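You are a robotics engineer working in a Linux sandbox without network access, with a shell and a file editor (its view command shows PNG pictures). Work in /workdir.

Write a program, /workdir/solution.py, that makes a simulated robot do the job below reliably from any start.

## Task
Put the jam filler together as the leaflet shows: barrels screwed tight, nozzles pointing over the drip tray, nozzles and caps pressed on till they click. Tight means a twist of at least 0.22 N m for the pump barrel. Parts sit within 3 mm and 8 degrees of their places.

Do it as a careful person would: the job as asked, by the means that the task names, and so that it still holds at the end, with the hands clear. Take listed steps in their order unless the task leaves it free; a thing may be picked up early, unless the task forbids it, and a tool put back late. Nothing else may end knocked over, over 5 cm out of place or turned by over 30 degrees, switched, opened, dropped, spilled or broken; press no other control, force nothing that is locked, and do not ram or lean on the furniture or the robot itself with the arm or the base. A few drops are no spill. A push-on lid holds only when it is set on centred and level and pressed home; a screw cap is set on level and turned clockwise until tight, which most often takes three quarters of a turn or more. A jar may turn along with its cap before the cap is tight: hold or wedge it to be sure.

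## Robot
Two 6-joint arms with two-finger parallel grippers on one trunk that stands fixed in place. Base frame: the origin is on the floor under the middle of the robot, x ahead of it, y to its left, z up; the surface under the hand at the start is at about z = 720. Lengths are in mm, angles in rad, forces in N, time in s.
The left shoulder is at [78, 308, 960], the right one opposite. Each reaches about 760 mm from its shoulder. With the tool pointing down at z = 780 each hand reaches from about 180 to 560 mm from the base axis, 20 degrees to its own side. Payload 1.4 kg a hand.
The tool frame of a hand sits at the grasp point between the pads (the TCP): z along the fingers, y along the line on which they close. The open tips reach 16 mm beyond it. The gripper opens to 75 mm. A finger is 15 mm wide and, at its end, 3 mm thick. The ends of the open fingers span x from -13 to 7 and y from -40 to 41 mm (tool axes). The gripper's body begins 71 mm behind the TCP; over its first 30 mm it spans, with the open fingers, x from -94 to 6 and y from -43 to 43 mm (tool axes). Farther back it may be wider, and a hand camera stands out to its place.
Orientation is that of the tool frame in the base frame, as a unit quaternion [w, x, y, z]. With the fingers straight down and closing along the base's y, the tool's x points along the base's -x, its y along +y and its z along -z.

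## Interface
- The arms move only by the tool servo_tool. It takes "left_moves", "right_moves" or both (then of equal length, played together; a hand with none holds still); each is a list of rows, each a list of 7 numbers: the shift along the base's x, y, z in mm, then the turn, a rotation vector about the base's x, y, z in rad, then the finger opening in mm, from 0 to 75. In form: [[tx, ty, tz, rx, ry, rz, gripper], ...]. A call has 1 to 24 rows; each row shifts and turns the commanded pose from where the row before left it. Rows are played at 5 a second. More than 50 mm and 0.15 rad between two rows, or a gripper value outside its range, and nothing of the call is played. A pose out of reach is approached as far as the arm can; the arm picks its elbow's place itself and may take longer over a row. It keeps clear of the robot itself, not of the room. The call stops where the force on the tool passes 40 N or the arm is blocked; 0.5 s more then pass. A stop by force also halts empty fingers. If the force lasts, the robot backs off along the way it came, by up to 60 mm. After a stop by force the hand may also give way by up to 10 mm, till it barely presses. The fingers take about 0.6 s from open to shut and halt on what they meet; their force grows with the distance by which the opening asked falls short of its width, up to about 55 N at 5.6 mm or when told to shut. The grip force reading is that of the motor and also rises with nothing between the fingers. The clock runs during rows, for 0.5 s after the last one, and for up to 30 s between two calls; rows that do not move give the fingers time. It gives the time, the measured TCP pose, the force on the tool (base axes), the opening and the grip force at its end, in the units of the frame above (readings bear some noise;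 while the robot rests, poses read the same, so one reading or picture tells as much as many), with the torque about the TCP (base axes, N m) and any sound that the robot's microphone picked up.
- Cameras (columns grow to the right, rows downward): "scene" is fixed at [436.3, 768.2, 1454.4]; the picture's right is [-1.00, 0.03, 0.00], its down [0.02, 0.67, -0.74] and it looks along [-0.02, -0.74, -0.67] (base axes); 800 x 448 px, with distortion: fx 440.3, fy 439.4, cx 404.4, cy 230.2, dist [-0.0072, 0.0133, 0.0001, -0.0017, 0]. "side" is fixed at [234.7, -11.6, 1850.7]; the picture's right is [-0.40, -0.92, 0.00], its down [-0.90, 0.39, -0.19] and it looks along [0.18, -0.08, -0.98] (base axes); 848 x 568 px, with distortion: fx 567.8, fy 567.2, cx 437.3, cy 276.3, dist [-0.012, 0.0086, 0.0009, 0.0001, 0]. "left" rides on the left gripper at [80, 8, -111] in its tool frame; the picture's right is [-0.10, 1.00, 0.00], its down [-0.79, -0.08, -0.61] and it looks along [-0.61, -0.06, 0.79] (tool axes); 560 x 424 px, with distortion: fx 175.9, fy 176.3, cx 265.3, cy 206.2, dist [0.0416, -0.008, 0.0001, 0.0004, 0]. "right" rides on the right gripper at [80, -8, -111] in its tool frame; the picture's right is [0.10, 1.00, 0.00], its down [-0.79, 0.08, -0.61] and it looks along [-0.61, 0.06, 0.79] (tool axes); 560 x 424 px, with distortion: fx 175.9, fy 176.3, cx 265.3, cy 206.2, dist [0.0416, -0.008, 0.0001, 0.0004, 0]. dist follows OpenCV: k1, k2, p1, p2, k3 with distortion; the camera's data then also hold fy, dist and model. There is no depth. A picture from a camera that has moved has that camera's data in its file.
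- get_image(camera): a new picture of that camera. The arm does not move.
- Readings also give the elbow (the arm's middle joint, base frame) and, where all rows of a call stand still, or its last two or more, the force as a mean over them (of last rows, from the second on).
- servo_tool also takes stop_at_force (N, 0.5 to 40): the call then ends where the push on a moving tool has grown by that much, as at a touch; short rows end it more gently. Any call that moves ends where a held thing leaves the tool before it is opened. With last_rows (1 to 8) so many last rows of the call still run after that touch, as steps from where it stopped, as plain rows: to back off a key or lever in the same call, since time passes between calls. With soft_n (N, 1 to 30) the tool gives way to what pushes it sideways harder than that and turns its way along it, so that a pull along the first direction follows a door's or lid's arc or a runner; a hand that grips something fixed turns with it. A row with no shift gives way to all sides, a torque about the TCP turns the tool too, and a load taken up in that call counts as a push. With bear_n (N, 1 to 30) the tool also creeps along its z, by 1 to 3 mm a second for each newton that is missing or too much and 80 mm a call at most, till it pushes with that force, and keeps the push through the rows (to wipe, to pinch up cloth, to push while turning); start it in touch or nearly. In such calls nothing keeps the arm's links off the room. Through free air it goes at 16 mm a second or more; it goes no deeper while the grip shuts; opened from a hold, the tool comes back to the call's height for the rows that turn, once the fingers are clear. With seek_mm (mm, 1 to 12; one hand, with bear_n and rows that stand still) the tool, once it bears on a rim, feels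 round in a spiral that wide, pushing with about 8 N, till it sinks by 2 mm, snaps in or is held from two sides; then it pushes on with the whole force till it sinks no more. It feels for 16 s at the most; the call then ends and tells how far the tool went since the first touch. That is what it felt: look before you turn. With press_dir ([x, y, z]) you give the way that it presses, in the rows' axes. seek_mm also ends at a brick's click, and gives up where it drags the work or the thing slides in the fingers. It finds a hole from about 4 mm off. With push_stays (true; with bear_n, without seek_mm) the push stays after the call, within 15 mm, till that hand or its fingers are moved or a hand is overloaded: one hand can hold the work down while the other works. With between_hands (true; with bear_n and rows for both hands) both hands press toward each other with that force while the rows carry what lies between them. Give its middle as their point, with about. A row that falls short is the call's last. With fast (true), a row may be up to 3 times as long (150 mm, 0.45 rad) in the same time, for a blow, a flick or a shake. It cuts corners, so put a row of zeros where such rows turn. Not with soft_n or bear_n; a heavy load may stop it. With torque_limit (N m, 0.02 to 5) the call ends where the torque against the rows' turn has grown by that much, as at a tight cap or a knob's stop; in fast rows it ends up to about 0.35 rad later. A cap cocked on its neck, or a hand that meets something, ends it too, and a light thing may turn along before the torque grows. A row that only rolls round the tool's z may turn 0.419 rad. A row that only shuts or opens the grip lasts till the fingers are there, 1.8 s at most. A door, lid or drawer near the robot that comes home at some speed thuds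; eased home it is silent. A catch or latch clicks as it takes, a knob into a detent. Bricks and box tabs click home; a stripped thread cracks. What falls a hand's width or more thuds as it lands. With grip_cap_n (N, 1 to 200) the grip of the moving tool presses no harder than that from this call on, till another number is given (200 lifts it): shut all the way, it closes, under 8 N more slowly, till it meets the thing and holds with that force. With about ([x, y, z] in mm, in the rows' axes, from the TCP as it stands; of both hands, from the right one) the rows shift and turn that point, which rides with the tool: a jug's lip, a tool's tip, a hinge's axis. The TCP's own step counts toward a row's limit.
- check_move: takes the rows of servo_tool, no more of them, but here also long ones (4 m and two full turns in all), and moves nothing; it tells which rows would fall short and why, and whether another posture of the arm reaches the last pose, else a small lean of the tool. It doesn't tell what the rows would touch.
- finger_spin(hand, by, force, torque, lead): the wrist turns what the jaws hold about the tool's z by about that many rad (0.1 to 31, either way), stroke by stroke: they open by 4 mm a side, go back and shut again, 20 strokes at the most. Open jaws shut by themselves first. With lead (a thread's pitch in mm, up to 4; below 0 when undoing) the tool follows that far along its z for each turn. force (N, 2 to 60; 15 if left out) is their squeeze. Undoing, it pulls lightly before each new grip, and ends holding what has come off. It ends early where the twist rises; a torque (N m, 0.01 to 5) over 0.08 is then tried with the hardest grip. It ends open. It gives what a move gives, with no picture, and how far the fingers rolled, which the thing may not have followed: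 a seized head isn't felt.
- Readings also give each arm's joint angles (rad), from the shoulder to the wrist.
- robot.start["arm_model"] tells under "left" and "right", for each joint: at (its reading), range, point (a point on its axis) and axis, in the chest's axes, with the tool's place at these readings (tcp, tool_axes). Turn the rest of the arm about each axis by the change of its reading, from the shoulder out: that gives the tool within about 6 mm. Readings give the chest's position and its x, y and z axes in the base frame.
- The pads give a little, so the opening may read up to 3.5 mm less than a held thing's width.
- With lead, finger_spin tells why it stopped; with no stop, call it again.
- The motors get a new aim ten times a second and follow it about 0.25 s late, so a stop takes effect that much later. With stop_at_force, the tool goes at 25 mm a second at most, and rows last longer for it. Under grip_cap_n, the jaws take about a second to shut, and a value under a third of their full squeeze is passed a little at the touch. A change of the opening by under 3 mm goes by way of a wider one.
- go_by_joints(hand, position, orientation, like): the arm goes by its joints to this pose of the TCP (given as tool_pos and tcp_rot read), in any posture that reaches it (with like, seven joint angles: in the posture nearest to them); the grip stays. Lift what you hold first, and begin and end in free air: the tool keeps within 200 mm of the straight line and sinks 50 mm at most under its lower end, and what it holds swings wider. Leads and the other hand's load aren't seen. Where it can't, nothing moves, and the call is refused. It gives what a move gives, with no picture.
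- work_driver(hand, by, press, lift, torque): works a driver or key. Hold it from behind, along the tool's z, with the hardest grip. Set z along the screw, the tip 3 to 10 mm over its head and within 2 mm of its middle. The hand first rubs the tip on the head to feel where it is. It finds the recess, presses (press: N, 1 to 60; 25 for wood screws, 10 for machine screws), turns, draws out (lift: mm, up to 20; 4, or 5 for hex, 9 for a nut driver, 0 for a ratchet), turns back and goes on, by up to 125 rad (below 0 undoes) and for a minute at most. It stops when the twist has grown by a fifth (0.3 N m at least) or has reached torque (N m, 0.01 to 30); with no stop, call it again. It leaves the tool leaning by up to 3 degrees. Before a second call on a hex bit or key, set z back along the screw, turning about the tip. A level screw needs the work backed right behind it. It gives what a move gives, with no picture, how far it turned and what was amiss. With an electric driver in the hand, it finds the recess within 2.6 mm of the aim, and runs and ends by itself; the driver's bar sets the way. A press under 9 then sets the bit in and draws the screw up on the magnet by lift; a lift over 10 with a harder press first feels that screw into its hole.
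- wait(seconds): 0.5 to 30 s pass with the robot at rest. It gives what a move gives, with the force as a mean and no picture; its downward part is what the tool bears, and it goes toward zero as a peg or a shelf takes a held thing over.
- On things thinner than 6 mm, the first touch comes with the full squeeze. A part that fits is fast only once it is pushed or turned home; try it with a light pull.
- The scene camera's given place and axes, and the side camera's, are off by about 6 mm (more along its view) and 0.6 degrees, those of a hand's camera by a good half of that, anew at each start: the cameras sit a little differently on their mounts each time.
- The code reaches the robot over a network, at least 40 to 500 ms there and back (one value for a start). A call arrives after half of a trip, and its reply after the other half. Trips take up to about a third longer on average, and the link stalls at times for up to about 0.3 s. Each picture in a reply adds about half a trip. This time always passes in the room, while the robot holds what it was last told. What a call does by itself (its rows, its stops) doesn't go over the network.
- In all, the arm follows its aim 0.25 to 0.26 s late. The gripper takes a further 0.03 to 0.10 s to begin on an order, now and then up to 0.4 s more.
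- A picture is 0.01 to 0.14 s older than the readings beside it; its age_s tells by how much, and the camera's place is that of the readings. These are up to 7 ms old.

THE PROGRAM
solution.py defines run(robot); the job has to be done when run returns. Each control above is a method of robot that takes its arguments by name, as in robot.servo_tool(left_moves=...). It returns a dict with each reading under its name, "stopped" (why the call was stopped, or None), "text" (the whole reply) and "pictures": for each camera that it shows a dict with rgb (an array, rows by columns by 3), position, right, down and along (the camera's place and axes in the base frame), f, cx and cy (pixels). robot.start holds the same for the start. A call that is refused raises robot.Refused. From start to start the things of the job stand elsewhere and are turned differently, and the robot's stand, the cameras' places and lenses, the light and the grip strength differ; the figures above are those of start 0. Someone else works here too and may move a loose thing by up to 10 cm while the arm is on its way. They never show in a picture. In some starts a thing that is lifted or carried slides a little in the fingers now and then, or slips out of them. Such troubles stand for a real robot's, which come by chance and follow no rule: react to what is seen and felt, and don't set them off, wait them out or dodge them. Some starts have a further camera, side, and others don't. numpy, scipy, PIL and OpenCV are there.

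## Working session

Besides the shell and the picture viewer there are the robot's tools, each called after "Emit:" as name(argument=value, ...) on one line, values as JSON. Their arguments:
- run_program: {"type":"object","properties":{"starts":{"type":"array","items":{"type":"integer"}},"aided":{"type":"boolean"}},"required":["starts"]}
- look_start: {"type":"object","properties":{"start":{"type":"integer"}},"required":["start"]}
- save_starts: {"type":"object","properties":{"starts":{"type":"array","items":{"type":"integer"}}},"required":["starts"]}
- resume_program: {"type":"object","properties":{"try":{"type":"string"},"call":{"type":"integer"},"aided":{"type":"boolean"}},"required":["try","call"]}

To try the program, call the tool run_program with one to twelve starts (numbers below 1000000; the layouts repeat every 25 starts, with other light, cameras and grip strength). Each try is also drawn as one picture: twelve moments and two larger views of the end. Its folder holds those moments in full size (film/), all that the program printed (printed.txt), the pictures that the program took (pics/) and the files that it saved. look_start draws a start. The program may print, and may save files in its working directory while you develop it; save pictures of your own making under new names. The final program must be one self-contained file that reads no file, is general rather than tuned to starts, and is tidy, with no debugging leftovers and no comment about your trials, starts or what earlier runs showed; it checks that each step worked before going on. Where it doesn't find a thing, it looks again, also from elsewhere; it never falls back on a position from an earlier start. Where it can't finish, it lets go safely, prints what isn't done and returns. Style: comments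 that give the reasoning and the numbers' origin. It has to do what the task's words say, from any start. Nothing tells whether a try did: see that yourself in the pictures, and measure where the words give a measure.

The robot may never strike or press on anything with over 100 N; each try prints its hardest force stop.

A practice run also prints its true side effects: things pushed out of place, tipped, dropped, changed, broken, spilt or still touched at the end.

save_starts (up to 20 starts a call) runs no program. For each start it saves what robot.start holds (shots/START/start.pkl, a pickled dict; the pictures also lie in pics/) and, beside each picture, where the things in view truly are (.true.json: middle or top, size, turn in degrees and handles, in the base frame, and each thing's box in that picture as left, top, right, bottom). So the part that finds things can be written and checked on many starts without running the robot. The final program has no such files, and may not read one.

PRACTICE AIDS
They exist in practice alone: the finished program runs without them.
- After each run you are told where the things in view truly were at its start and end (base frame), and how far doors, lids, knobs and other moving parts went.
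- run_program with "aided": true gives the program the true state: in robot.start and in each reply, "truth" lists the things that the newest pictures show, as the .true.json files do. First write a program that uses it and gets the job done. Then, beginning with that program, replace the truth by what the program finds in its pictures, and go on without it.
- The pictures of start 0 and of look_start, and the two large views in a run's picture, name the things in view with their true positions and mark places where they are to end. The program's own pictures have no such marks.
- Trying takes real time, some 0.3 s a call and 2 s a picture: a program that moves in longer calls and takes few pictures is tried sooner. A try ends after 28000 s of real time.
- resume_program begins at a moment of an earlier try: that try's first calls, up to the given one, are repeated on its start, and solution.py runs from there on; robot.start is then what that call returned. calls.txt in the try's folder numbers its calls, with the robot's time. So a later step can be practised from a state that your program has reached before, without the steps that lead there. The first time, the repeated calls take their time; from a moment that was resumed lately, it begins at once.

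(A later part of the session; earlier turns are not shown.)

```bash
cd /workdir; cat src/m3_world.py
```

```text
from m2_shapes import *  #DEV


# --------------------------------------------------------------------------
# Pictures
# --------------------------------------------------------------------------

def lookup(image, uv):
    uv = uv.astype(np.float32)
    flat = np.resize(uv.reshape(-1, 2), (-(-uv[..., 0].size // 2000), 2000, 2))   # remap limits the sides
    out = cv2.remap(image, flat, None, cv2.INTER_LINEAR)
    return out.reshape((-1,) + image.shape[2:])[:uv[..., 0].size].reshape(uv.shape[:-1] + image.shape[2:])


def camera_pose(picture):
    u, _, v = np.linalg.svd(np.array([picture[k] for k in ("right", "down", "along")], float).T)
    pose = shift(picture["position"])
    pose[:3, :3] = u @ v
    return pose


class View:
    """A picture, its lens, and the best guess of where it was taken from."""

    def __init__(self, picture, hand=None):
        self.pose, self.hand = camera_pose(picture), hand
        self.focal = np.array([picture["f"], picture.get("fy", picture["f"])])
        self.centre = np.array([picture["cx"], picture["cy"]])
        self.dist = picture.get("dist", (0.0,) * 5)
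        self.slot = None            # set once the view has a pose of its own in the filter
        self.robot = []             # the robot's own parts, as they stood
        self.maps = {}
        rgb = np.asarray(picture["rgb"], np.float32)
        self.size = np.array(rgb.shape[1::-1])
        # Brightness and colour cast differ, so the table's colour is scaled to (1, 1, 1).
        table = np.stack(np.meshgrid(np.arange(340, 700, 12), np.arange(-450, 550, 12), [TABLE]), -1)
        uv, seen = self.project(table.reshape(-1, 3))
        colours = lookup(rgb, uv[seen]) if seen.sum() > 100 else rgb[::8, ::8].reshape(-1, 3)
        bright = colours.sum(1)
        low, high = np.percentile(bright, (35, 70))
        grey = np.median(colours[(bright >= low) & (bright <= high)], 0)
        self.image = cv2.GaussianBlur(rgb / np.maximum(grey, 5), (0, 0), 0.6)
        self.rgb = picture["rgb"]  #DEV

    def project(self, points, margin=3):
        """Pixels of points in the base frame, and which of them fall into the picture."""
        c = (points - self.pose[:3, 3]) @ self.pose[:3, :3]
        depth = np.maximum(c[..., 2], 1e-3)
        x, y = c[..., 0] / depth, c[..., 1] / depth
        r2 = np.minimum(x * x + y * y, 5.0)         # the lens model folds back beyond the corners
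        k1, k2, p1, p2, k3 = self.dist
        k = 1 + r2 * (k1 + r2 * (k2 + r2 * k3))
        u = self.focal[0] * (x * k + 2 * p1 * x * y + p2 * (r2 + 2 * x * x)) + self.centre[0]
        v = self.focal[1] * (y * k + p1 * (r2 + 2 * y * y) + 2 * p2 * x * y) + self.centre[1]
        seen = ((depth > 12) & (r2 < 5) & (u > margin) & (v > margin)
                & (u < self.size[0] - 1 - margin) & (v < self.size[1] - 1 - margin))
        return np.stack([np.where(seen, u, -9), np.where(seen, v, -9)], -1), seen

    def gradient(self, points):
        """How the pixels (2 rows) of points in view change as the points move."""
        uv = self.project(points, -9)[0]
        return np.stack([(self.project(points + 0.02 * axis, -9)[0] - uv) / 0.02 for axis in np.eye(3)], -1)

    def colour(self, paint, uv, blur=0.0):
        """How much these pixels look like this paint, from 0 to 1."""
        if ("colour", paint, blur) not in self.maps:
            top = self.image.max(2)
            if paint == DARK:
                amount = (0.6 - top) * 5
            else:
                lead = self.image[..., paint] - np.delete(self.image, paint, 2).max(2)
                amount = (lead / (top + 0.15) - 0.12) * (3, 5, 6)[paint]
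            amount = (np.clip(amount, 0, 1) * 255).astype(np.uint8)
            self.maps["colour", paint, blur] = cv2.GaussianBlur(amount, (0, 0), blur) if blur else amount
        return lookup(self.maps["colour", paint, blur], uv) / np.float32(255)

    def slopes(self, paint, uv):
        """The picture's blurred gradient at these pixels, in the direction of this paint."""
        key = "slopes", min(paint, DARK)
        if key not in self.maps:
            shade = cv2.GaussianBlur(self.image @ PAINTS[key[1]], (0, 0), 0.8)
            self.maps[key] = np.dstack([cv2.Sobel(shade, -1, *d, scale=500) for d in ((1, 0), (0, 1))]).astype(np.int16)
        return lookup(self.maps[key], uv) / np.float32(-4000 if paint == LIGHT else 4000)

    def nearest_edges(self, uv, normal, paint, spread):
        """Along each normal, the offset (px) and steepness of the likeliest edge of that paint."""
        reach = np.ceil(2.2 * spread.max()) + 1.5
        s = np.arange(-reach, reach + 0.1, 0.5)
        line = uv[:, None] + s[:, None] * normal[:, None]
        sideways = (normal[:, ::-1] * (0.7, -0.7))[:, None]
        profile = (lookup(self.image, line + sideways) + lookup(self.image, line - sideways)) / 2
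        fall = profile[:, :-2] - profile[:, 2:]
        steep = np.where((paint == STEEL)[:, None], np.abs(fall.mean(2)), (fall @ PAINTS[paint][..., None])[..., 0])
        a, b, c = steep[:, :-2], steep[:, 1:-1], steep[:, 2:]
        merit = ((b >= a) & (b > c)) * np.sqrt(np.clip(b, 0, 0.4)) * np.exp(-0.5 * (s[2:-2] / spread[:, None]) ** 2)
        best = np.arange(len(uv)), merit.argmax(1)
        a, b, c = a[best], b[best], c[best]
        return s[2:-2][best[1]] + 0.25 * (a - c) / np.minimum(a - 2 * b + c, -1e-6), b * (merit[best] > 0.01)


class Edges:
    """Edge points of the model: whose they are, where, along and outward, their paint, weight and length,
    and whether they are outline."""

    def __init__(self, *columns):
        self.columns = columns
        self.owner, self.point, self.along, self.out, self.paint, self.weight, self.length, self.outer = columns[:8]

    def only(self, keep):
        return Edges(*(c[keep] for c in self.columns))

    def seen_by(self, view):
        """Add the pixel, the outward normal there, and how a shift of the point moves it along that."""
        self.uv, gradient = view.project(self.point)[0], view.gradient(self.point)
        along, out = ((gradient @ v[..., None])[..., 0] for v in (self.along, self.out))
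        self.normal = along[:, ::-1] * (1, -1) / (norm(along)[:, None] + 1e-9)
        self.normal *= np.where((self.normal * out).sum(1) < 0, -1, 1)[:, None]
        self.gradient = (self.normal[:, None] @ gradient)[:, 0]
        self.weight = self.weight * np.minimum(norm(along) * self.length / 4, 1)
        return self


# --------------------------------------------------------------------------
# The world model: one Kalman filter over the arms' errors and all poses
# --------------------------------------------------------------------------

class Thing:
    """A rigid thing. Its pose is given in its holder: another thing, a hand, or (None) the room."""

    def __init__(self, kind, pose, holder=None):
        self.kind, self.shape, self.pose, self.holder = kind, SHAPES.get(kind), pose, holder
        self.slot = None
        self.fitted = False         # whether it has gone into the filler


def screws(pose, axes=np.eye(3)):
    """How six small steps of a pose (shifts along the axes, turns about them through its origin)
    move space: each column is (v, w) with dX = v + w x X."""
    return np.block([[axes, np.cross(pose[:3, 3], axes.T).T], [np.zeros((3, 3)), axes]])


# An arm's errors: joint zeros, play, where the arm stands, the camera's mount, and sag per lever.
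ZERO, PLAY, STAND, MOUNT, SAG = slice(0, 6), slice(6, 12), slice(12, 15), slice(15, 21), slice(21, 24)
PLAY_SPREAD = np.array([2.0, 2.0, 3.0, 3.5, 3.5, 4.0]) * 1e-3
ARM_SPREAD = np.r_[[0.02] * 3, [0.06] * 3, PLAY_SPREAD, [10.0] * 3, [3.5] * 3, [0.005] * 3, [0.008] * 3]
EDGE_NOISE = 0.5                    # px, for 4 px of a clear edge
NARROW, WIDE = (4, 2.2, 1.3, 0.9), (8, 5, 3, 2, 1.3, 0.9)       # px; how far edges are looked for, round by round


class World:
    def __init__(self):
        self.things = []
        self.errors = {h: np.zeros(len(ARM_SPREAD)) for h in HANDS}
        self.arm_slot = {h: np.arange(len(ARM_SPREAD)) + i * len(ARM_SPREAD) for i, h in enumerate(HANDS)}
        # Blur makes outlines seem a little larger or smaller than they are. Unless that is learnt for each
        # shape, it passes for distance: 0.3 mm on a radius of 15 mm is 3 mm at a hand camera's range.
        self.swell = np.zeros(len(SHAPES))
        self.swell_slot = np.arange(len(SHAPES)) + 2 * len(ARM_SPREAD)
        self.cov = np.diag(np.r_[ARM_SPREAD, ARM_SPREAD, [0.4] * len(SHAPES)] ** 2)
        self.posed = []             # the things and views that have a slot in cov
        self.joints, self.width, self.mount, self.fixed, self.frame_cache = {}, {}, {}, {}, {}

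    # ---- the arms

    @staticmethod
    def levers(hand, q):
        """Gravity's lever (in 100 mm) on the elbow and the next two joints, through the gripper."""
        frames = chain(hand, q)
        points, axes = joint_lines(hand, frames)
        middle = apply(frames[-1], [(-44.0, 0, -110)])
        return np.cross(axes, middle - points)[..., 2:5, 2] / -100

    def joint_error(self, hand, q):
        e = self.errors[hand]
        error = e[ZERO] + e[PLAY] + 0 * q
        error[..., 2:5] += e[SAG] * self.levers(hand, q)
        return error

    def read(self, hand, pose):
        """Take in the tool pose that the motors give. The joints' play changes as they move."""
        q = inverse(hand, pose)[0]
        keep = np.exp(-np.abs(q - self.joints.get(hand, q)) / 0.25 - 0.02)
        slot = self.arm_slot[hand][PLAY]
        self.errors[hand][PLAY] *= keep
        self.cov[slot] *= keep[:, None]
        self.cov[:, slot] *= keep
        self.cov[slot, slot] += (1 - keep ** 2) * PLAY_SPREAD ** 2
        self.joints[hand] = q

    def frames(self, hand):
        q, errors = self.joints[hand], self.errors[hand]
        key = q.tobytes() + errors.tobytes()
        if self.frame_cache.get(hand, (None,))[0] != key:
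            self.frame_cache[hand] = key, [shift(errors[STAND]) @ f for f in chain(hand, q + self.joint_error(hand, q))]
        return self.frame_cache[hand][1]

    def tool(self, hand):
        """Where the tool truly is."""
        return self.frames(hand)[-1]

    def pose_at(self, hand, q):
        """Where the tool truly is at these joint readings."""
        return shift(self.errors[hand][STAND]) @ forward(hand, q + self.joint_error(hand, q))

    def joints_for(self, hand, pose):
        """The joint readings at which the tool truly has this pose, and their room to the limits."""
        q, room = inverse(hand, shift(-self.errors[hand][STAND]) @ pose)
        q = q - self.joint_error(hand, q)
        return q, np.minimum(room, np.minimum(np.minimum(q - JOINT_LOW, JOINT_HIGH - q).min(-1), q[..., 2] - 0.44))

    def robot_parts(self, hand):
        """The arm as things: the gripper held in the hand, the links standing in the room."""
        frames = self.frames(hand)
        return ([Thing(("finger", s), shift(0, s * self.width[hand] / 2, 0), hand) for s in (-1, 1)]
                + [Thing("palm", np.eye(4), hand), Thing("upper arm", frames[1]),
                   Thing("forearm", frames[2]), Thing("wrist", frames[3])])

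    # ---- poses and their uncertainty

    def pose(self, thing):
        if thing is None:
            return np.eye(4)
        if isinstance(thing, str):
            return self.tool(thing)
        return self.pose(thing.holder) @ thing.pose

    def leverage(self, thing):
        """How each number in the filter moves this thing, hand or view (6 rows as in screws)."""
        out = np.zeros((6, len(self.cov)))
        if isinstance(thing, str):
            points, axes = joint_lines(thing, self.frames(thing))
            joints, slot = np.vstack([np.cross(points, axes).T, axes.T]), self.arm_slot[thing]
            out[:, slot[ZERO]] = out[:, slot[PLAY]] = joints
            out[:3, slot[STAND]] = np.eye(3)
            out[:, slot[SAG]] = joints[:, 2:5] * self.levers(thing, self.joints[thing])
        elif isinstance(thing, View):
            if thing.slot is None:
                out = self.leverage(thing.hand)
                out[:, self.arm_slot[thing.hand][MOUNT]] = screws(thing.pose, self.tool(thing.hand)[:3, :3])
            else:
                out[:, thing.slot] = screws(thing.pose)
        elif thing is not None:
            out = self.leverage(thing.holder)
            if thing.slot is not None:
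                out[:, thing.slot] = screws(self.pose(thing), self.pose(thing.holder)[:3, :3])
        return out

    def give_slot(self, item, spread=np.zeros(6), tied=None):
        """Enter a pose into the filter: tied (6 rows) to what is there, with that much more doubt."""
        tied = np.zeros((6, len(self.cov))) if tied is None else tied
        cross = tied @ self.cov
        if item.slot is None:
            item.slot = np.arange(6) + len(self.cov)
            self.cov, cross, tied = np.pad(self.cov, (0, 6)), np.pad(cross, ((0, 0), (0, 6))), np.pad(tied, ((0, 0), (0, 6)))
            self.posed.append(item)
        self.cov[item.slot], self.cov[:, item.slot] = cross, cross.T
        self.cov[np.ix_(item.slot, item.slot)] = cross @ tied.T + np.diag(np.square(spread))

    def drop_slot(self, item):
        self.cov = np.delete(np.delete(self.cov, item.slot, 0), item.slot, 1)
        self.posed.remove(item)
        for other in self.posed:
            other.slot = other.slot - 6 * (other.slot > item.slot)
        item.slot = None

    def put(self, thing, holder, pose, spread):
        """Say where a thing is in a holder, and how well that is known."""
        thing.holder, thing.pose = holder, pose
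        self.give_slot(thing, spread)
        if thing not in self.things:
            self.things.append(thing)
        return thing

    def forget(self, thing):
        self.things.remove(thing)
        self.drop_slot(thing)

    def doubt(self, thing, spread, pivot=None):
        """The thing may have shifted, and turned about its origin or a pivot, by that much in its holder."""
        spread = np.diag(np.asarray(spread, float))
        if pivot is not None:
            spread[:3, 3:] = np.cross(spread[3:, 3:], thing.pose[:3, 3] - pivot).T
        self.cov[np.ix_(thing.slot, thing.slot)] += spread @ spread.T

    def hand_over(self, thing, holder):
        """The thing stays where it is, and goes with another holder from now on."""
        pose = self.pose(thing)
        tied = np.linalg.solve(screws(pose, self.pose(holder)[:3, :3]), self.leverage(thing) - self.leverage(holder))
        thing.holder, thing.pose = holder, inv(self.pose(holder)) @ pose
        self.give_slot(thing, tied=tied)

    def keep_view(self, view, camera=None):
        """Give a view a pose of its own, so that it can serve after the arms have moved on."""
        view.robot = [Thing(p.kind, self.pose(p)) for p in view.robot]
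        self.give_slot(view, tied=np.linalg.solve(screws(view.pose), self.leverage(camera or view)))

    def correct(self, step, view):
        for hand in HANDS:
            self.errors[hand] += step[self.arm_slot[hand]]
        self.swell = self.swell + step[self.swell_slot]
        for item in self.posed:
            item.pose = stepped(item.pose, step[item.slot])
        if view.slot is None:
            view.pose = self.tool(view.hand) @ stepped(self.mount[view.hand], self.errors[view.hand][MOUNT])

    # ---- pictures

    def new_view(self, camera, picture):
        view = View(picture, camera if camera in HANDS else None)
        if view.hand:
            self.read(camera, view.pose @ inv(self.mount[camera]))
            self.correct(np.zeros(len(self.cov)), view)
        view.robot = [part for hand in HANDS for part in self.robot_parts(hand)]
        self.cov[self.swell_slot, self.swell_slot] += 0.04 ** 2     # it changes with what lies behind the edge
        if not view.hand:
            if camera not in self.fixed:
                self.fixed[camera] = Thing("camera", view.pose)
                self.give_slot(self.fixed[camera], [6.0] * 3 + [0.011] * 3)     # the task's 6 mm and 0.6 degrees
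            view.pose = self.fixed[camera].pose
            self.keep_view(view, self.fixed[camera])
        return view

    def hidden(self, view, points, screens, but=None):
        """Which points the screens hide from the camera; but names, for each point, a thing that is not to count."""
        eye = view.pose[:3, 3]
        rays = (points - eye) / norm(points - eye)[:, None]
        hit = np.zeros(len(points), bool)
        for thing in screens:
            pose = self.pose(thing)
            middle, size = apply(pose, thing.shape.ball[0]), thing.shape.ball[1]
            far = norm(middle - eye)
            near = ~hit & ((size >= far) | (rays @ (middle - eye) > np.sqrt(max(far ** 2 - size ** 2, 0))))
            if but is not None:
                near &= but != thing
            if near.any():
                back = inv(pose)
                hit[near] = thing.shape.hides(apply(back, eye), apply(back, points[near]))
        return hit

    def edges(self, view, things, alone=False):
        """The edge points of these things that the view should show, with the rest of the room there or not."""
        columns = []
        for i, thing in enumerate(things):
            pose = self.pose(thing)
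            points, along, out, paint, weight, outer = thing.shape.outline(apply(inv(pose), view.pose[:3, 3]))
            points = points + self.swell[KINDS.index(thing.kind)] * outer[:, None] * out
            columns.append((np.full(len(points), i), apply(pose, points), along @ pose[:3, :3].T,
                            out @ pose[:3, :3].T, paint, weight, thing.shape.edges[:, 15], outer,
                            np.arange(len(points)),  #DEV
                            ))
        e = Edges(*(np.concatenate(c) for c in zip(*columns)))
        e = e.only((e.weight > 0) & view.project(e.point, 6)[1])
        # The gripper's solids are drawn generously and would hide its own edges.
        but = np.array([t if t in view.robot else None for t in things])[e.owner]
        screens = things if alone else dict.fromkeys(things + self.things + view.robot)
        return e.only(~self.hidden(view, e.point, screens, but)).seen_by(view)

    def fit(self, view, things=None, spreads=NARROW):
        """Update the filter so that the model's edges lie on the picture's, searching ever more narrowly.

        Returns for each thing how much edge should show (in lengths of 4 px) and the share found.
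        """
        if things is None:
            things = self.things + [p for p in view.robot if view.hand and p.holder == view.hand]
        total = np.zeros(len(self.cov))
        for spread in spreads:
            e = self.edges(view, things)
            if len(e.point) < 5:
                return {thing: (0.0, 0.0) for thing in things}
            camera, push = self.leverage(view), np.hstack([e.gradient, np.cross(e.point, e.gradient)])
            slopes = np.zeros((len(push), len(self.cov)))
            for i in np.unique(e.owner):
                own = e.owner == i
                slopes[own] = push[own] @ (self.leverage(things[i]) - camera)
                slopes[own, self.swell_slot[KINDS.index(things[i].kind)]] = ((e.gradient * e.out).sum(1) * e.outer)[own]
            used = np.flatnonzero(np.abs(slopes).max(0) > 1e-7)
            slopes, prior = slopes[:, used], self.cov[np.ix_(used, used)]
            window = np.minimum(spread, np.sqrt(((slopes @ prior) * slopes).sum(1) * 3 + 0.8))
            offset, steep = view.nearest_edges(e.uv, e.normal, e.paint, window)
            clear = steep ** 2 / (steep ** 2 + 0.05 ** 2)
            target, miss = offset + slopes @ total[used], offset
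            for _ in range(4):
                weight = e.weight * clear / (1 + (miss / (0.7 * window)) ** 2) ** 2 / EDGE_NOISE ** 2
                info = slopes.T @ (slopes * weight[:, None])
                blend = np.eye(len(used)) + info @ prior
                pull = np.linalg.solve(blend, slopes.T @ (weight * target))
                miss = target - slopes @ (prior @ pull)
            step = self.cov[:, used] @ pull - total
            self.correct(step, view)
            total += step
        self.cov -= self.cov[:, used] @ np.linalg.solve(blend, info) @ self.cov[used]
        self.cov = (self.cov + self.cov.T) / 2
        self.last = e, miss, steep, things  #DEV
        found = (np.abs(miss) < 0.8) & (steep > 0.035)
        due, got = (np.bincount(e.owner, e.weight * k, len(things)) for k in (1, found))
        return {thing: (due[i], got[i] / max(due[i], 1e-6)) for i, thing in enumerate(things)}

    def aim(self, view):
        """A hand's camera may look several degrees off at first, too far for the edges to be matched:
        try turns of it, keep the one that puts the most spots on their colours, and feed it to the filter."""
        spots = {paint: np.vstack([np.zeros((0, 3))] + [apply(self.pose(t), t.shape.spots) for t in self.things
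                                                       if t.shape.paint == paint and t.holder not in HANDS and t.kind != "rack"])
                 for paint in (RED, GREEN, BLUE)}
        eye, best = view.pose[:3, 3], np.zeros(3)
        for degrees, count, blur in ((1.5, 6, 2.5), (0.5, 3, 1.0)):
            steps = np.radians(degrees) * np.arange(-count, count + 1)
            turns = best + np.stack(np.meshgrid(steps, steps, steps), -1).reshape(-1, 3)
            back = Rotation.from_rotvec(turns).as_matrix()
            score = -0.5 * (norm(turns) / 0.1) ** 2
            for paint, points in spots.items():
                if len(points):
                    score += view.colour(paint, view.project(eye + (points - eye) @ back)[0], blur).sum(1)
            best = turns[score.argmax()]
        # The turn found stands for shifts as well, so it is the spots' pixels that are measured.
        points = np.vstack(list(spots.values()))
        goal, seen = view.project(eye + (points - eye) @ Rotation.from_rotvec(best).as_matrix())
        total = np.zeros(len(self.cov))
        for _ in range(3):
            uv, still = view.project(points)
            pts, miss = points[seen & still], (goal - uv)[seen & still].ravel()
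            gradient = view.gradient(pts).reshape(-1, 3)
            slopes = -np.hstack([gradient, np.cross(pts.repeat(2, 0), gradient)]) @ self.leverage(view)
            gain = self.cov @ slopes.T @ np.linalg.inv(slopes @ self.cov @ slopes.T + 36 * np.eye(len(miss)))
            step = gain @ (miss + slopes @ total) - total
            self.correct(step, view)
            total += step

    def snapshot(self):
        return (self.cov.copy(), {h: e.copy() for h, e in self.errors.items()}, self.swell,
                [(item, item.pose) for item in self.posed])

    def restore(self, snapshot, view):
        cov, errors, self.swell, poses = snapshot
        self.cov, self.errors = cov.copy(), {h: e.copy() for h, e in errors.items()}
        for item, pose in poses:
            item.pose = pose
        self.correct(np.zeros(len(cov)), view)

    def take_in(self, view, anew=False):
        """Fit a picture. If what stands in the room doesn't match, search more widely, and with anew aim the
        camera afresh as well. Returns what fit does, or None (and learns nothing) where all that fails."""
        before = self.snapshot()
        for level in range(3 if anew and view.hand else 2):
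            if level and view.hand:
                slot = self.arm_slot[view.hand][PLAY]
                self.cov[slot, slot] += (0.01 * level) ** 2
            if level == 2:
                self.aim(view)
            seen = self.fit(view, spreads=WIDE if level else NARROW)
            due, share = np.array([seen[t] for t in self.things if t.holder not in HANDS]).T
            due = np.minimum(due, 40)           # no single thing is to decide, since it may have been moved
            self.level = level  #DEV
            if due @ share > 0.5 * due.sum():
                return seen
            self.restore(before, view)
```

```bash
cd /workdir; cat src/m4_find.py src/m5_plan.py
```

```text
from m3_world import *  #DEV


# --------------------------------------------------------------------------
# Finding things
# --------------------------------------------------------------------------

REACHABLE = (245.0, 830.0, -560.0, 700.0)       # the part of the table that is searched: x from, to, y from, to
GRID = 3.0                                      # mm; about a pixel or two in a view of the whole table
HERE = np.zeros((1, 3))


def grid(xs, ys, z=0.0):
    return np.stack(np.meshgrid(xs, ys, [z], indexing="ij"), -1)[:, :, 0]


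def on_table(x, y, yaw=0.0):
    return shift(x, y, TABLE) @ turn(2, yaw)


def around(pose, reach):
    return pose[0, 3] - reach, pose[0, 3] + reach, pose[1, 3] - reach, pose[1, 3] + reach


def edge_scores(world, views, thing, offsets=HERE, alone=False):
    """The share of the thing's outline that the views show, with the thing shifted by each offset."""
    got, due = np.zeros(len(offsets)), np.full(len(offsets), 6.0)
    for view in views:
        e = world.edges(view, [thing], alone)
        stride = 1 + len(e.point) // 70
        for paint in np.unique(e.paint):
            pick = np.flatnonzero(e.paint == paint)[::stride]
            uv, seen = view.project(e.point[pick] + offsets[:, None])
            slope, normal = view.slopes(paint, uv), e.normal[pick].astype(np.float32)
            across = -(slope[..., 0] * normal[:, 0] + slope[..., 1] * normal[:, 1])
            along = np.abs(slope[..., 0] * normal[:, 1] - slope[..., 1] * normal[:, 0])
            clear = np.clip((np.abs(across) if paint == STEEL else across) - along, 0, None)
            got += (clear / (clear + 0.03)) @ e.weight[pick] * stride
            due += (0.3 + 0.7 * seen) @ e.weight[pick] * stride
    return got / due


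def colour_votes(world, views, paint, points):
    """For each point, how much the views that can see it agree that it has this paint."""
    got, due = np.zeros(len(points)), np.full(len(points), 0.1)
    for view in views:
        uv, seen = view.project(points)
        amount = view.colour(paint, uv)
        seen[seen] = ~world.hidden(view, points[seen], world.things + view.robot)
        got += amount * seen
        due += seen
    return got / due


def by_colour(world, views, kind, area, count):
    """Places in the area where the kind's spots have their colour, and its surroundings have not."""
    shape = SHAPES[kind]
    pad = norm(shape.spots[:, :2]).max() + 20
    places = grid(np.arange(area[0] - pad, area[1] + pad, GRID), np.arange(area[2] - pad, area[3] + pad, GRID),
                  TABLE + shape.spots[0, 2])
    votes = np.vstack([colour_votes(world, views, shape.paint, rows.reshape(-1, 3)).reshape(rows.shape[:2])
                       for rows in np.array_split(places, 1 + places.size // 100000)]).astype(np.float32)
    half = int(pad / GRID)
    cells = grid(*[np.arange(-half, half + 1) * GRID] * 2)
    yaws = np.arange(1 if kind in ROUND else 48 if kind in ("rack", "nozzle") else 24) * np.pi / 24
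    best, which = np.full(votes.shape, -1, np.float32), np.zeros(votes.shape)
    for yaw in yaws:
        gap = norm(cells[:, :, None, :2] - apply(turn(2, yaw), shape.spots)[:, :2]).min(2)
        inside, outside = gap < GRID, (gap > 15) & (gap < 19)
        score = cv2.filter2D(votes, -1, inside / inside.sum() - 0.7 * outside / outside.sum())
        which[score > best], best = yaw, np.maximum(score, best)
    peaks = np.argwhere((best == cv2.dilate(best, np.ones((9, 9)))) & (best > 0.35))
    peaks = sorted(map(tuple, peaks), key=lambda p: -best[p])
    return [(on_table(*places[p][:2], which[p]), best[p]) for p in peaks
            if area[0] <= places[p][0] <= area[1] and area[2] <= places[p][1] <= area[3]][:count]


def by_edges(world, views, kind, area, count, yaws=(0.0,)):
    """Places in the area where the kind's outline shows. The outline is drawn anew for each 100 mm tile."""
    found = []
    tile = grid(*[np.arange(-16, 17) * GRID] * 2)
    for x in np.arange(area[0] + 48, area[1] + 48, 33 * GRID):
        for y in np.arange(area[2] + 48, area[3] + 48, 33 * GRID):
            near = sorted(views, key=lambda v: norm(v.pose[:3, 3] - (x, y, TABLE)) / v.focal[0]
                          + 9 * ~v.project(np.array([x, y, TABLE]))[1])[:4]
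            for yaw in yaws:
                score = edge_scores(world, near, Thing(kind, on_table(x, y, yaw)), tile.reshape(-1, 3), True)
                score = score.reshape(tile.shape[:2])
                for p in map(tuple, np.argwhere(score == cv2.dilate(score, np.ones((11, 11))))):
                    found.append((on_table(x + tile[p][0], y + tile[p][1], yaw), score[p]))
    kept = []
    for pose, score in sorted(found, key=lambda f: -f[1])[:30 * count]:
        if len(kept) < count and not overlaps(world, Thing(kind, pose)) and all(
                norm((pose - other)[:3, 3]) > 12 for other, _ in kept):
            kept.append((pose, score))
    return kept


def overlaps(world, thing):
    """Whether the thing would stand in something that is already known."""
    pose = world.pose(thing)
    inner = apply(pose, (thing.shape.corners - thing.shape.ball[0]) * 0.7 + thing.shape.ball[0])
    for other in world.things:
        back = inv(world.pose(other))
        if other is not thing and other.kind != "room" and other.holder not in HANDS and (
                other.shape.distance(apply(back, inner)).min() < -1
                or norm((back @ pose)[:3, 3]) < 15 and other.kind == thing.kind):
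            return True
    return False


def refine(world, views, thing, reach):
    """The best score that the thing's outline gets near its pose, and the pose that gets it."""
    steps = np.arange(-reach, reach + 1, GRID / 2)
    offsets = grid(steps, steps).reshape(-1, 3)
    pose, own = world.pose(thing), thing.pose
    best = (-1.0, pose)
    for yaw in [0.0] if thing.kind in ROUND and lean_of(pose) < 0.1 else (0.0, -0.04, 0.04, -0.08, 0.08):
        turned = stepped(pose, np.array([0, 0, 0, 0, 0, yaw]))
        thing.pose = inv(world.pose(thing.holder)) @ turned
        score = edge_scores(world, views, thing, offsets)
        best = max(best, (score.max(), shift(offsets[score.argmax()]) @ turned), key=lambda b: b[0])
    thing.pose = own
    return best


def candidates(world, views, kind, area, count, yaw=0.0):
    """Likely poses of upright things of this kind in the area, as (score, pose), the best first.
    The score is that of the outline, less where the colour is poor."""
    if len(SHAPES[kind].spots):
        rough = [(pose, min(colour + 0.2, 1)) for pose, colour in by_colour(world, views, kind, area, count + 3)]
    elif kind in ROUND:
        rough = [(pose, 1) for pose, _ in by_edges(world, views, kind, area, count + 8)]
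    else:
        rough = [(pose, 1) for pose, _ in by_edges(world, views, kind, area, count + 2, yaw + np.radians(range(-9, 10, 3)))]
    fine = [(*refine(world, views, Thing(kind, pose), 9), colour) for pose, colour in rough]
    return sorted(((score * colour, pose) for score, pose, colour in fine), key=lambda c: -c[0])
from m4_find import *  #DEV
from collections import namedtuple
from functools import lru_cache


# --------------------------------------------------------------------------
# Planning: what is in the way, how to hold a part, which way to go
# --------------------------------------------------------------------------

AMPLE = 25.0                        # mm; more clearance than this is not worked out
TRUNK = Thing("trunk", np.eye(4))
FINGERTIPS = np.array([0.0, 0.0, 10.0])         # the middle of the pads' ends, in the tool's frame


def other_hand(hand):
    return HANDS[hand == "left"]


def park_pose(hand):
    """Drawn in over the robot's own edge of the table, clear of the other arm's work and of the walls."""
    return shift(240, 330 * SIDE[hand], 990) @ tool(0, 0)


def parked(hand):
    frames = chain(hand, inverse(hand, park_pose(hand))[0])
    return [Thing(kind, frames[i]) for kind, i in (("upper arm", 1), ("forearm", 2), ("wrist", 3), ("palm", -1))]


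PARKED = {hand: parked(hand) for hand in HANDS}


@lru_cache
def finger_balls(opening):
    """Balls (x, y, z, radius) over both fingers. The radii are margins, which grow away from the tips."""
    zs, backs, thicks = np.array(FINGER[::-1], float).T
    balls = []
    for z in np.linspace(16, -58, 11):
        back, thick = np.interp(z, zs, backs), np.interp(z, zs, thicks)
        for i, x in enumerate(np.linspace(7, back, int((7 - back) / 12) + 2)):
            for y in (0, thick) if i == 0 or x == back else (thick,):
                balls += [(x, sign * (opening / 2 + y), z, 1.5 + (16 - z) / 20) for sign in (-1, 1)]
    return np.array(balls)


def body_balls(hand):
    """Balls over the gripper's body, its motor, the camera's stalk and, last, the camera."""
    return np.array([(x, y, -86, 21) for x in np.linspace(-79, -9, 5) for y in np.linspace(-30, 30, 4)]
                    + [(-44, 0, z, 40) for z in (-115, -145, -175)]
                    + [(x, 0, -120, 17) for x in (0, 18, 36, 54, 72)] + [(92, 8 * SIDE[hand], -116, 25)], float)


def gaps(world, points, radii, things):
    """For each row of balls, its least distance from the things."""
    least = np.full(len(points), AMPLE)
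    for thing in things:
        pose = world.pose(thing)
        middle, size = thing.shape.ball
        row, ball = np.nonzero(norm(points - apply(pose, middle)) < size + radii + AMPLE)
        if len(row):
            np.minimum.at(least, row, thing.shape.distance(apply(inv(pose), points[row, ball])) - radii[ball])
    return least


def clearance(world, hand, poses, q, opening, part=None, carried=False):
    """How far the arm keeps from everything in these tool poses. The fingers may touch the table, and the part.
    The other arm is parked meanwhile."""
    things = [t for t in world.things if t is not part and t.holder not in HANDS] + [TRUNK] + PARKED[other_hand(hand)]
    rough = [t for t in things if t.kind == "room"]     # drawn so generously that a part may stand inside it
    frames = chain(hand, q)
    fingers, body = finger_balls(round(opening)), body_balls(hand)
    links = np.concatenate([apply(frames[2], [(x, 0, 55.0) for x in (0, 80, 160)]),
                            apply(frames[3], [(0, 0, 0), (0, 0, -WRIST), (60, 0, -WRIST)])], 1)
    bulk = np.concatenate([apply(poses, body[:, :3]), links], 1), np.r_[body[:, 3], [60.0] * 3, [50.0] * 3]
    found = [gaps(world, *bulk, things), (bulk[0][..., 2] - bulk[1]).min(1) - TABLE,
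             gaps(world, apply(poses, fingers[:, :3]), fingers[:, 3], [t for t in things if t not in rough]),
             np.maximum(5 + gaps(world, apply(poses, fingers[:, :3]), fingers[:, 3], rough), 1)]
    camera = apply(poses, body[-1:, :3])
    for link, frame in (("upper arm", frames[1]), ("forearm", frames[2])):
        found.append(SHAPES[link].distance(apply(inv(frame), camera)[:, 0]) - body[-1, 3])
    if carried:
        corners = apply(poses, apply(part.pose, part.shape.corners))
        found.append(gaps(world, corners, np.full(corners.shape[1], 4.0), things))
    return np.min(found, 0)


# A way to hold a part: the tool's pose in the part's frame, the width between the pads,
# and the openings to come with and to leave with.
Grip = namedtuple("Grip", "pose width opening release tilt")

# Where each kind is held: x, y, heading, the height of the fingertips above its foot, and the width there.
# The hopper is wider than the jaws and the tray lies close by the block, so these are pinched by a wall.
HOLDS = {
    "tray": [(53.7, 0, h, 9, 2.5) for h in (-np.pi / 2, np.pi / 2)] + [(0, y, 0, 9, 2.5) for y in (-23.7, 23.7)],
    "nozzle": [(0, 0, h, 17, 20.4) for h in np.radians(np.arange(-45, 46, 7.5))],
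    "valve": [(0, 0, 0, 11.5, 13.2)],
    "ring": [(0, 0, 0, 0, 45.6)],
    "barrel": [(0, 0, 0, 42, 41.5)],
    "piston": [(0, 0, 0, 58, 14)],
    "bar": [(0, 0, 0, 10, 20.4), (0, 0, np.pi / 2, 11.5, 62)],
    "cap": [(0, 0, 0, 6, 22.6)],
    "hopper": [(0, y, 0, 101, 4) for y in (-43, 43)],
    "follower": [(0, 0, 0, 44, 16.8)],
    "lid": [(0, 0, 0, 15, 18.6)],
}
TILTS = np.radians(np.arange(-10, 66, 5))


def grips(kind):
    """The arms reach the filler only with the tool leaning forward, so each hold comes in many tilts.
    The lowest corner of the fingertips stays at the hold's height, with the pads' middle on the part's."""
    out = []
    for x, y, heading, height, width in HOLDS[kind]:
        for tilt in TILTS:
            pose = (shift(x, y, height) @ turn(2, heading) @ shift(-7 * (1 - tilt / 0.8), 0, 0)
                    @ tool(0, tilt) @ shift(-7, 0, -16))
            out.append(Grip(pose, width, min(width + 19, 75), width + 9, tilt))
    return out


def twins(kind):
    """The turns about its axis that leave a part as it was."""
    return turn(2, np.linspace(0, 2 * np.pi, 48 if kind in ROUND else 1 if kind == "nozzle" else 2, endpoint=False))


class Site:
    """A pose of a part with the way straight up from it, and what it costs a hand to hold the part there:
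    for each grip and each of the part's twins, more near the joints' limits, and inf beyond them."""

    def __init__(self, world, hand, part, pose, rise, ways):
        self.world, self.hand, self.part = world, hand, part
        self.poses = (shift(0, 0, np.linspace(0, rise, 3))[:, None, None] @ pose @ twins(part.kind)
                      @ np.array([g.pose for g in ways])[:, None])
        self.q, room = world.joints_for(hand, self.poses)
        room, q = room.min(0), self.q[0]
        self.costs = np.where(room > 0.02, 3 * np.clip(1 - room / 0.3, 0, 1) ** 2
                              + 0.15 * q[..., 5] ** 2 + 0.5 * (q[..., 4] - np.pi / 2) ** 2, np.inf)

    def best(self, i, opening):
        """The cost of grip i with what is in the way counted in, and the twin that gives it."""
        costs, able = self.costs[i].copy(), np.isfinite(self.costs[i])
        if not able.any():
            return np.inf, None
        gap = clearance(self.world, self.hand, self.poses[:, i, able].reshape(-1, 4, 4),
                        self.q[:, i, able].reshape(-1, 6), opening, self.part).reshape(3, -1).min(0)
        costs[able] += np.where(gap > 0, 4 * np.clip(1 - gap / 9, 0, 1) ** 2, np.inf)
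        return costs.min(), twins(self.part.kind)[costs.argmin()]


# A plan: which hand holds the part how, and as which of its twins it is taken up and set down.
Plan = namedtuple("Plan", "cost hand grip take give")


def best_plan(world, part, source, goal, rise, hands=HANDS):
    """The cheapest way for one hand to take the part from source to goal, which it enters from rise above.
    Setting down counts more than taking up, and an upright tool sees and presses better than a leaning one."""
    ways, tries, best = grips(part.kind), [], Plan(np.inf, None, None, None, None)
    for hand in hands:
        take, give = Site(world, hand, part, source, 50, ways), Site(world, hand, part, goal, rise, ways)
        tries += [(take.costs[i].min() + 1.5 * give.costs[i].min() + 2.5 * grip.tilt ** 2, i, take, give)
                  for i, grip in enumerate(ways)]
    for least, i, take, give in sorted(tries, key=lambda t: t[0]):
        if least >= best.cost:
            break
        (a, first), (b, second) = take.best(i, ways[i].opening), give.best(i, ways[i].release)
        cost = a + 1.5 * b + 2.5 * ways[i].tilt ** 2
        if cost < best.cost:
            best = Plan(cost, take.hand, ways[i], first, second)
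    return best


def within_reach(world, hand, pose, spare=0.15):
    """The joints for this pose, drawn back toward the shoulder as far as is needed."""
    back = (shoulder(hand) - pose[:3, 3]) * (1, 1, 0)
    q, room = world.joints_for(hand, shift(np.arange(0, 240, 4)[:, None] * back / norm(back)) @ pose)
    return q[np.argmax(np.minimum(room, spare) - 1e-4 * np.arange(len(room)))]


def route(world, hand, goal, opening, part=None):
    """Joint angles at the corners of a way to the goal: up, across and down. It crosses above the tallest
    loose part, since one may have been moved, and higher where that clears the filler better."""
    ends = world.tool(hand), goal
    first, last = world.joints[hand], world.joints_for(hand, goal)[0]
    below = np.vstack([finger_balls(round(opening))[:, :3], body_balls(hand)[-1:, :3] + (18, 0, 18)]
                      + ([apply(part.pose, part.shape.corners)] if part else []))
    hang = max(p[2, 3] - apply(p, below)[:, 2].min() for p in ends)
    near = norm(ends[0][:2, 3] - goal[:2, 3]) < 40
    best = (-np.inf, None)
    for floor in ([0] if near else []) + [110, 140, 170, 200, 230, 260]:
        tops = [within_reach(world, hand, shift(0, 0, TABLE + floor + hang - p[2, 3]) @ p)
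                if p[2, 3] < TABLE + floor + hang else q for p, q in zip(ends, (first, last))]
        corners = np.array([first, *tops, last])
        q = np.vstack([np.linspace(a, b, int(np.abs(b - a).max() / 0.035) + 2) for a, b in zip(corners, corners[1:])])
        poses = world.pose_at(hand, q)
        gap = clearance(world, hand, poses, q, opening, part, part is not None)
        # The ends are as they are; away from them the arm is to keep more and more distance.
        away = np.minimum(*(norm(poses[:, :3, 3] - p[:3, 3]) / 4 + g for p, g in zip(ends, gap[[0, -1]])))
        merit = (gap - np.minimum(away, 20)).min()
        if merit > best[0] + 1:
            best = merit, corners
        if merit > -3:
            break
    return best[1]


def overhead(world, hand, pose, load):
    """The pose, raised as far as is needed to keep well clear of everything."""
    for rise in range(0, 200, 20):
        q = within_reach(world, hand, shift(0, 0, rise) @ pose)
        raised = world.pose_at(hand, q)
        if clearance(world, hand, raised[None], q[None], 75, load, load is not None)[0] > 20:
            break
    return raised
```

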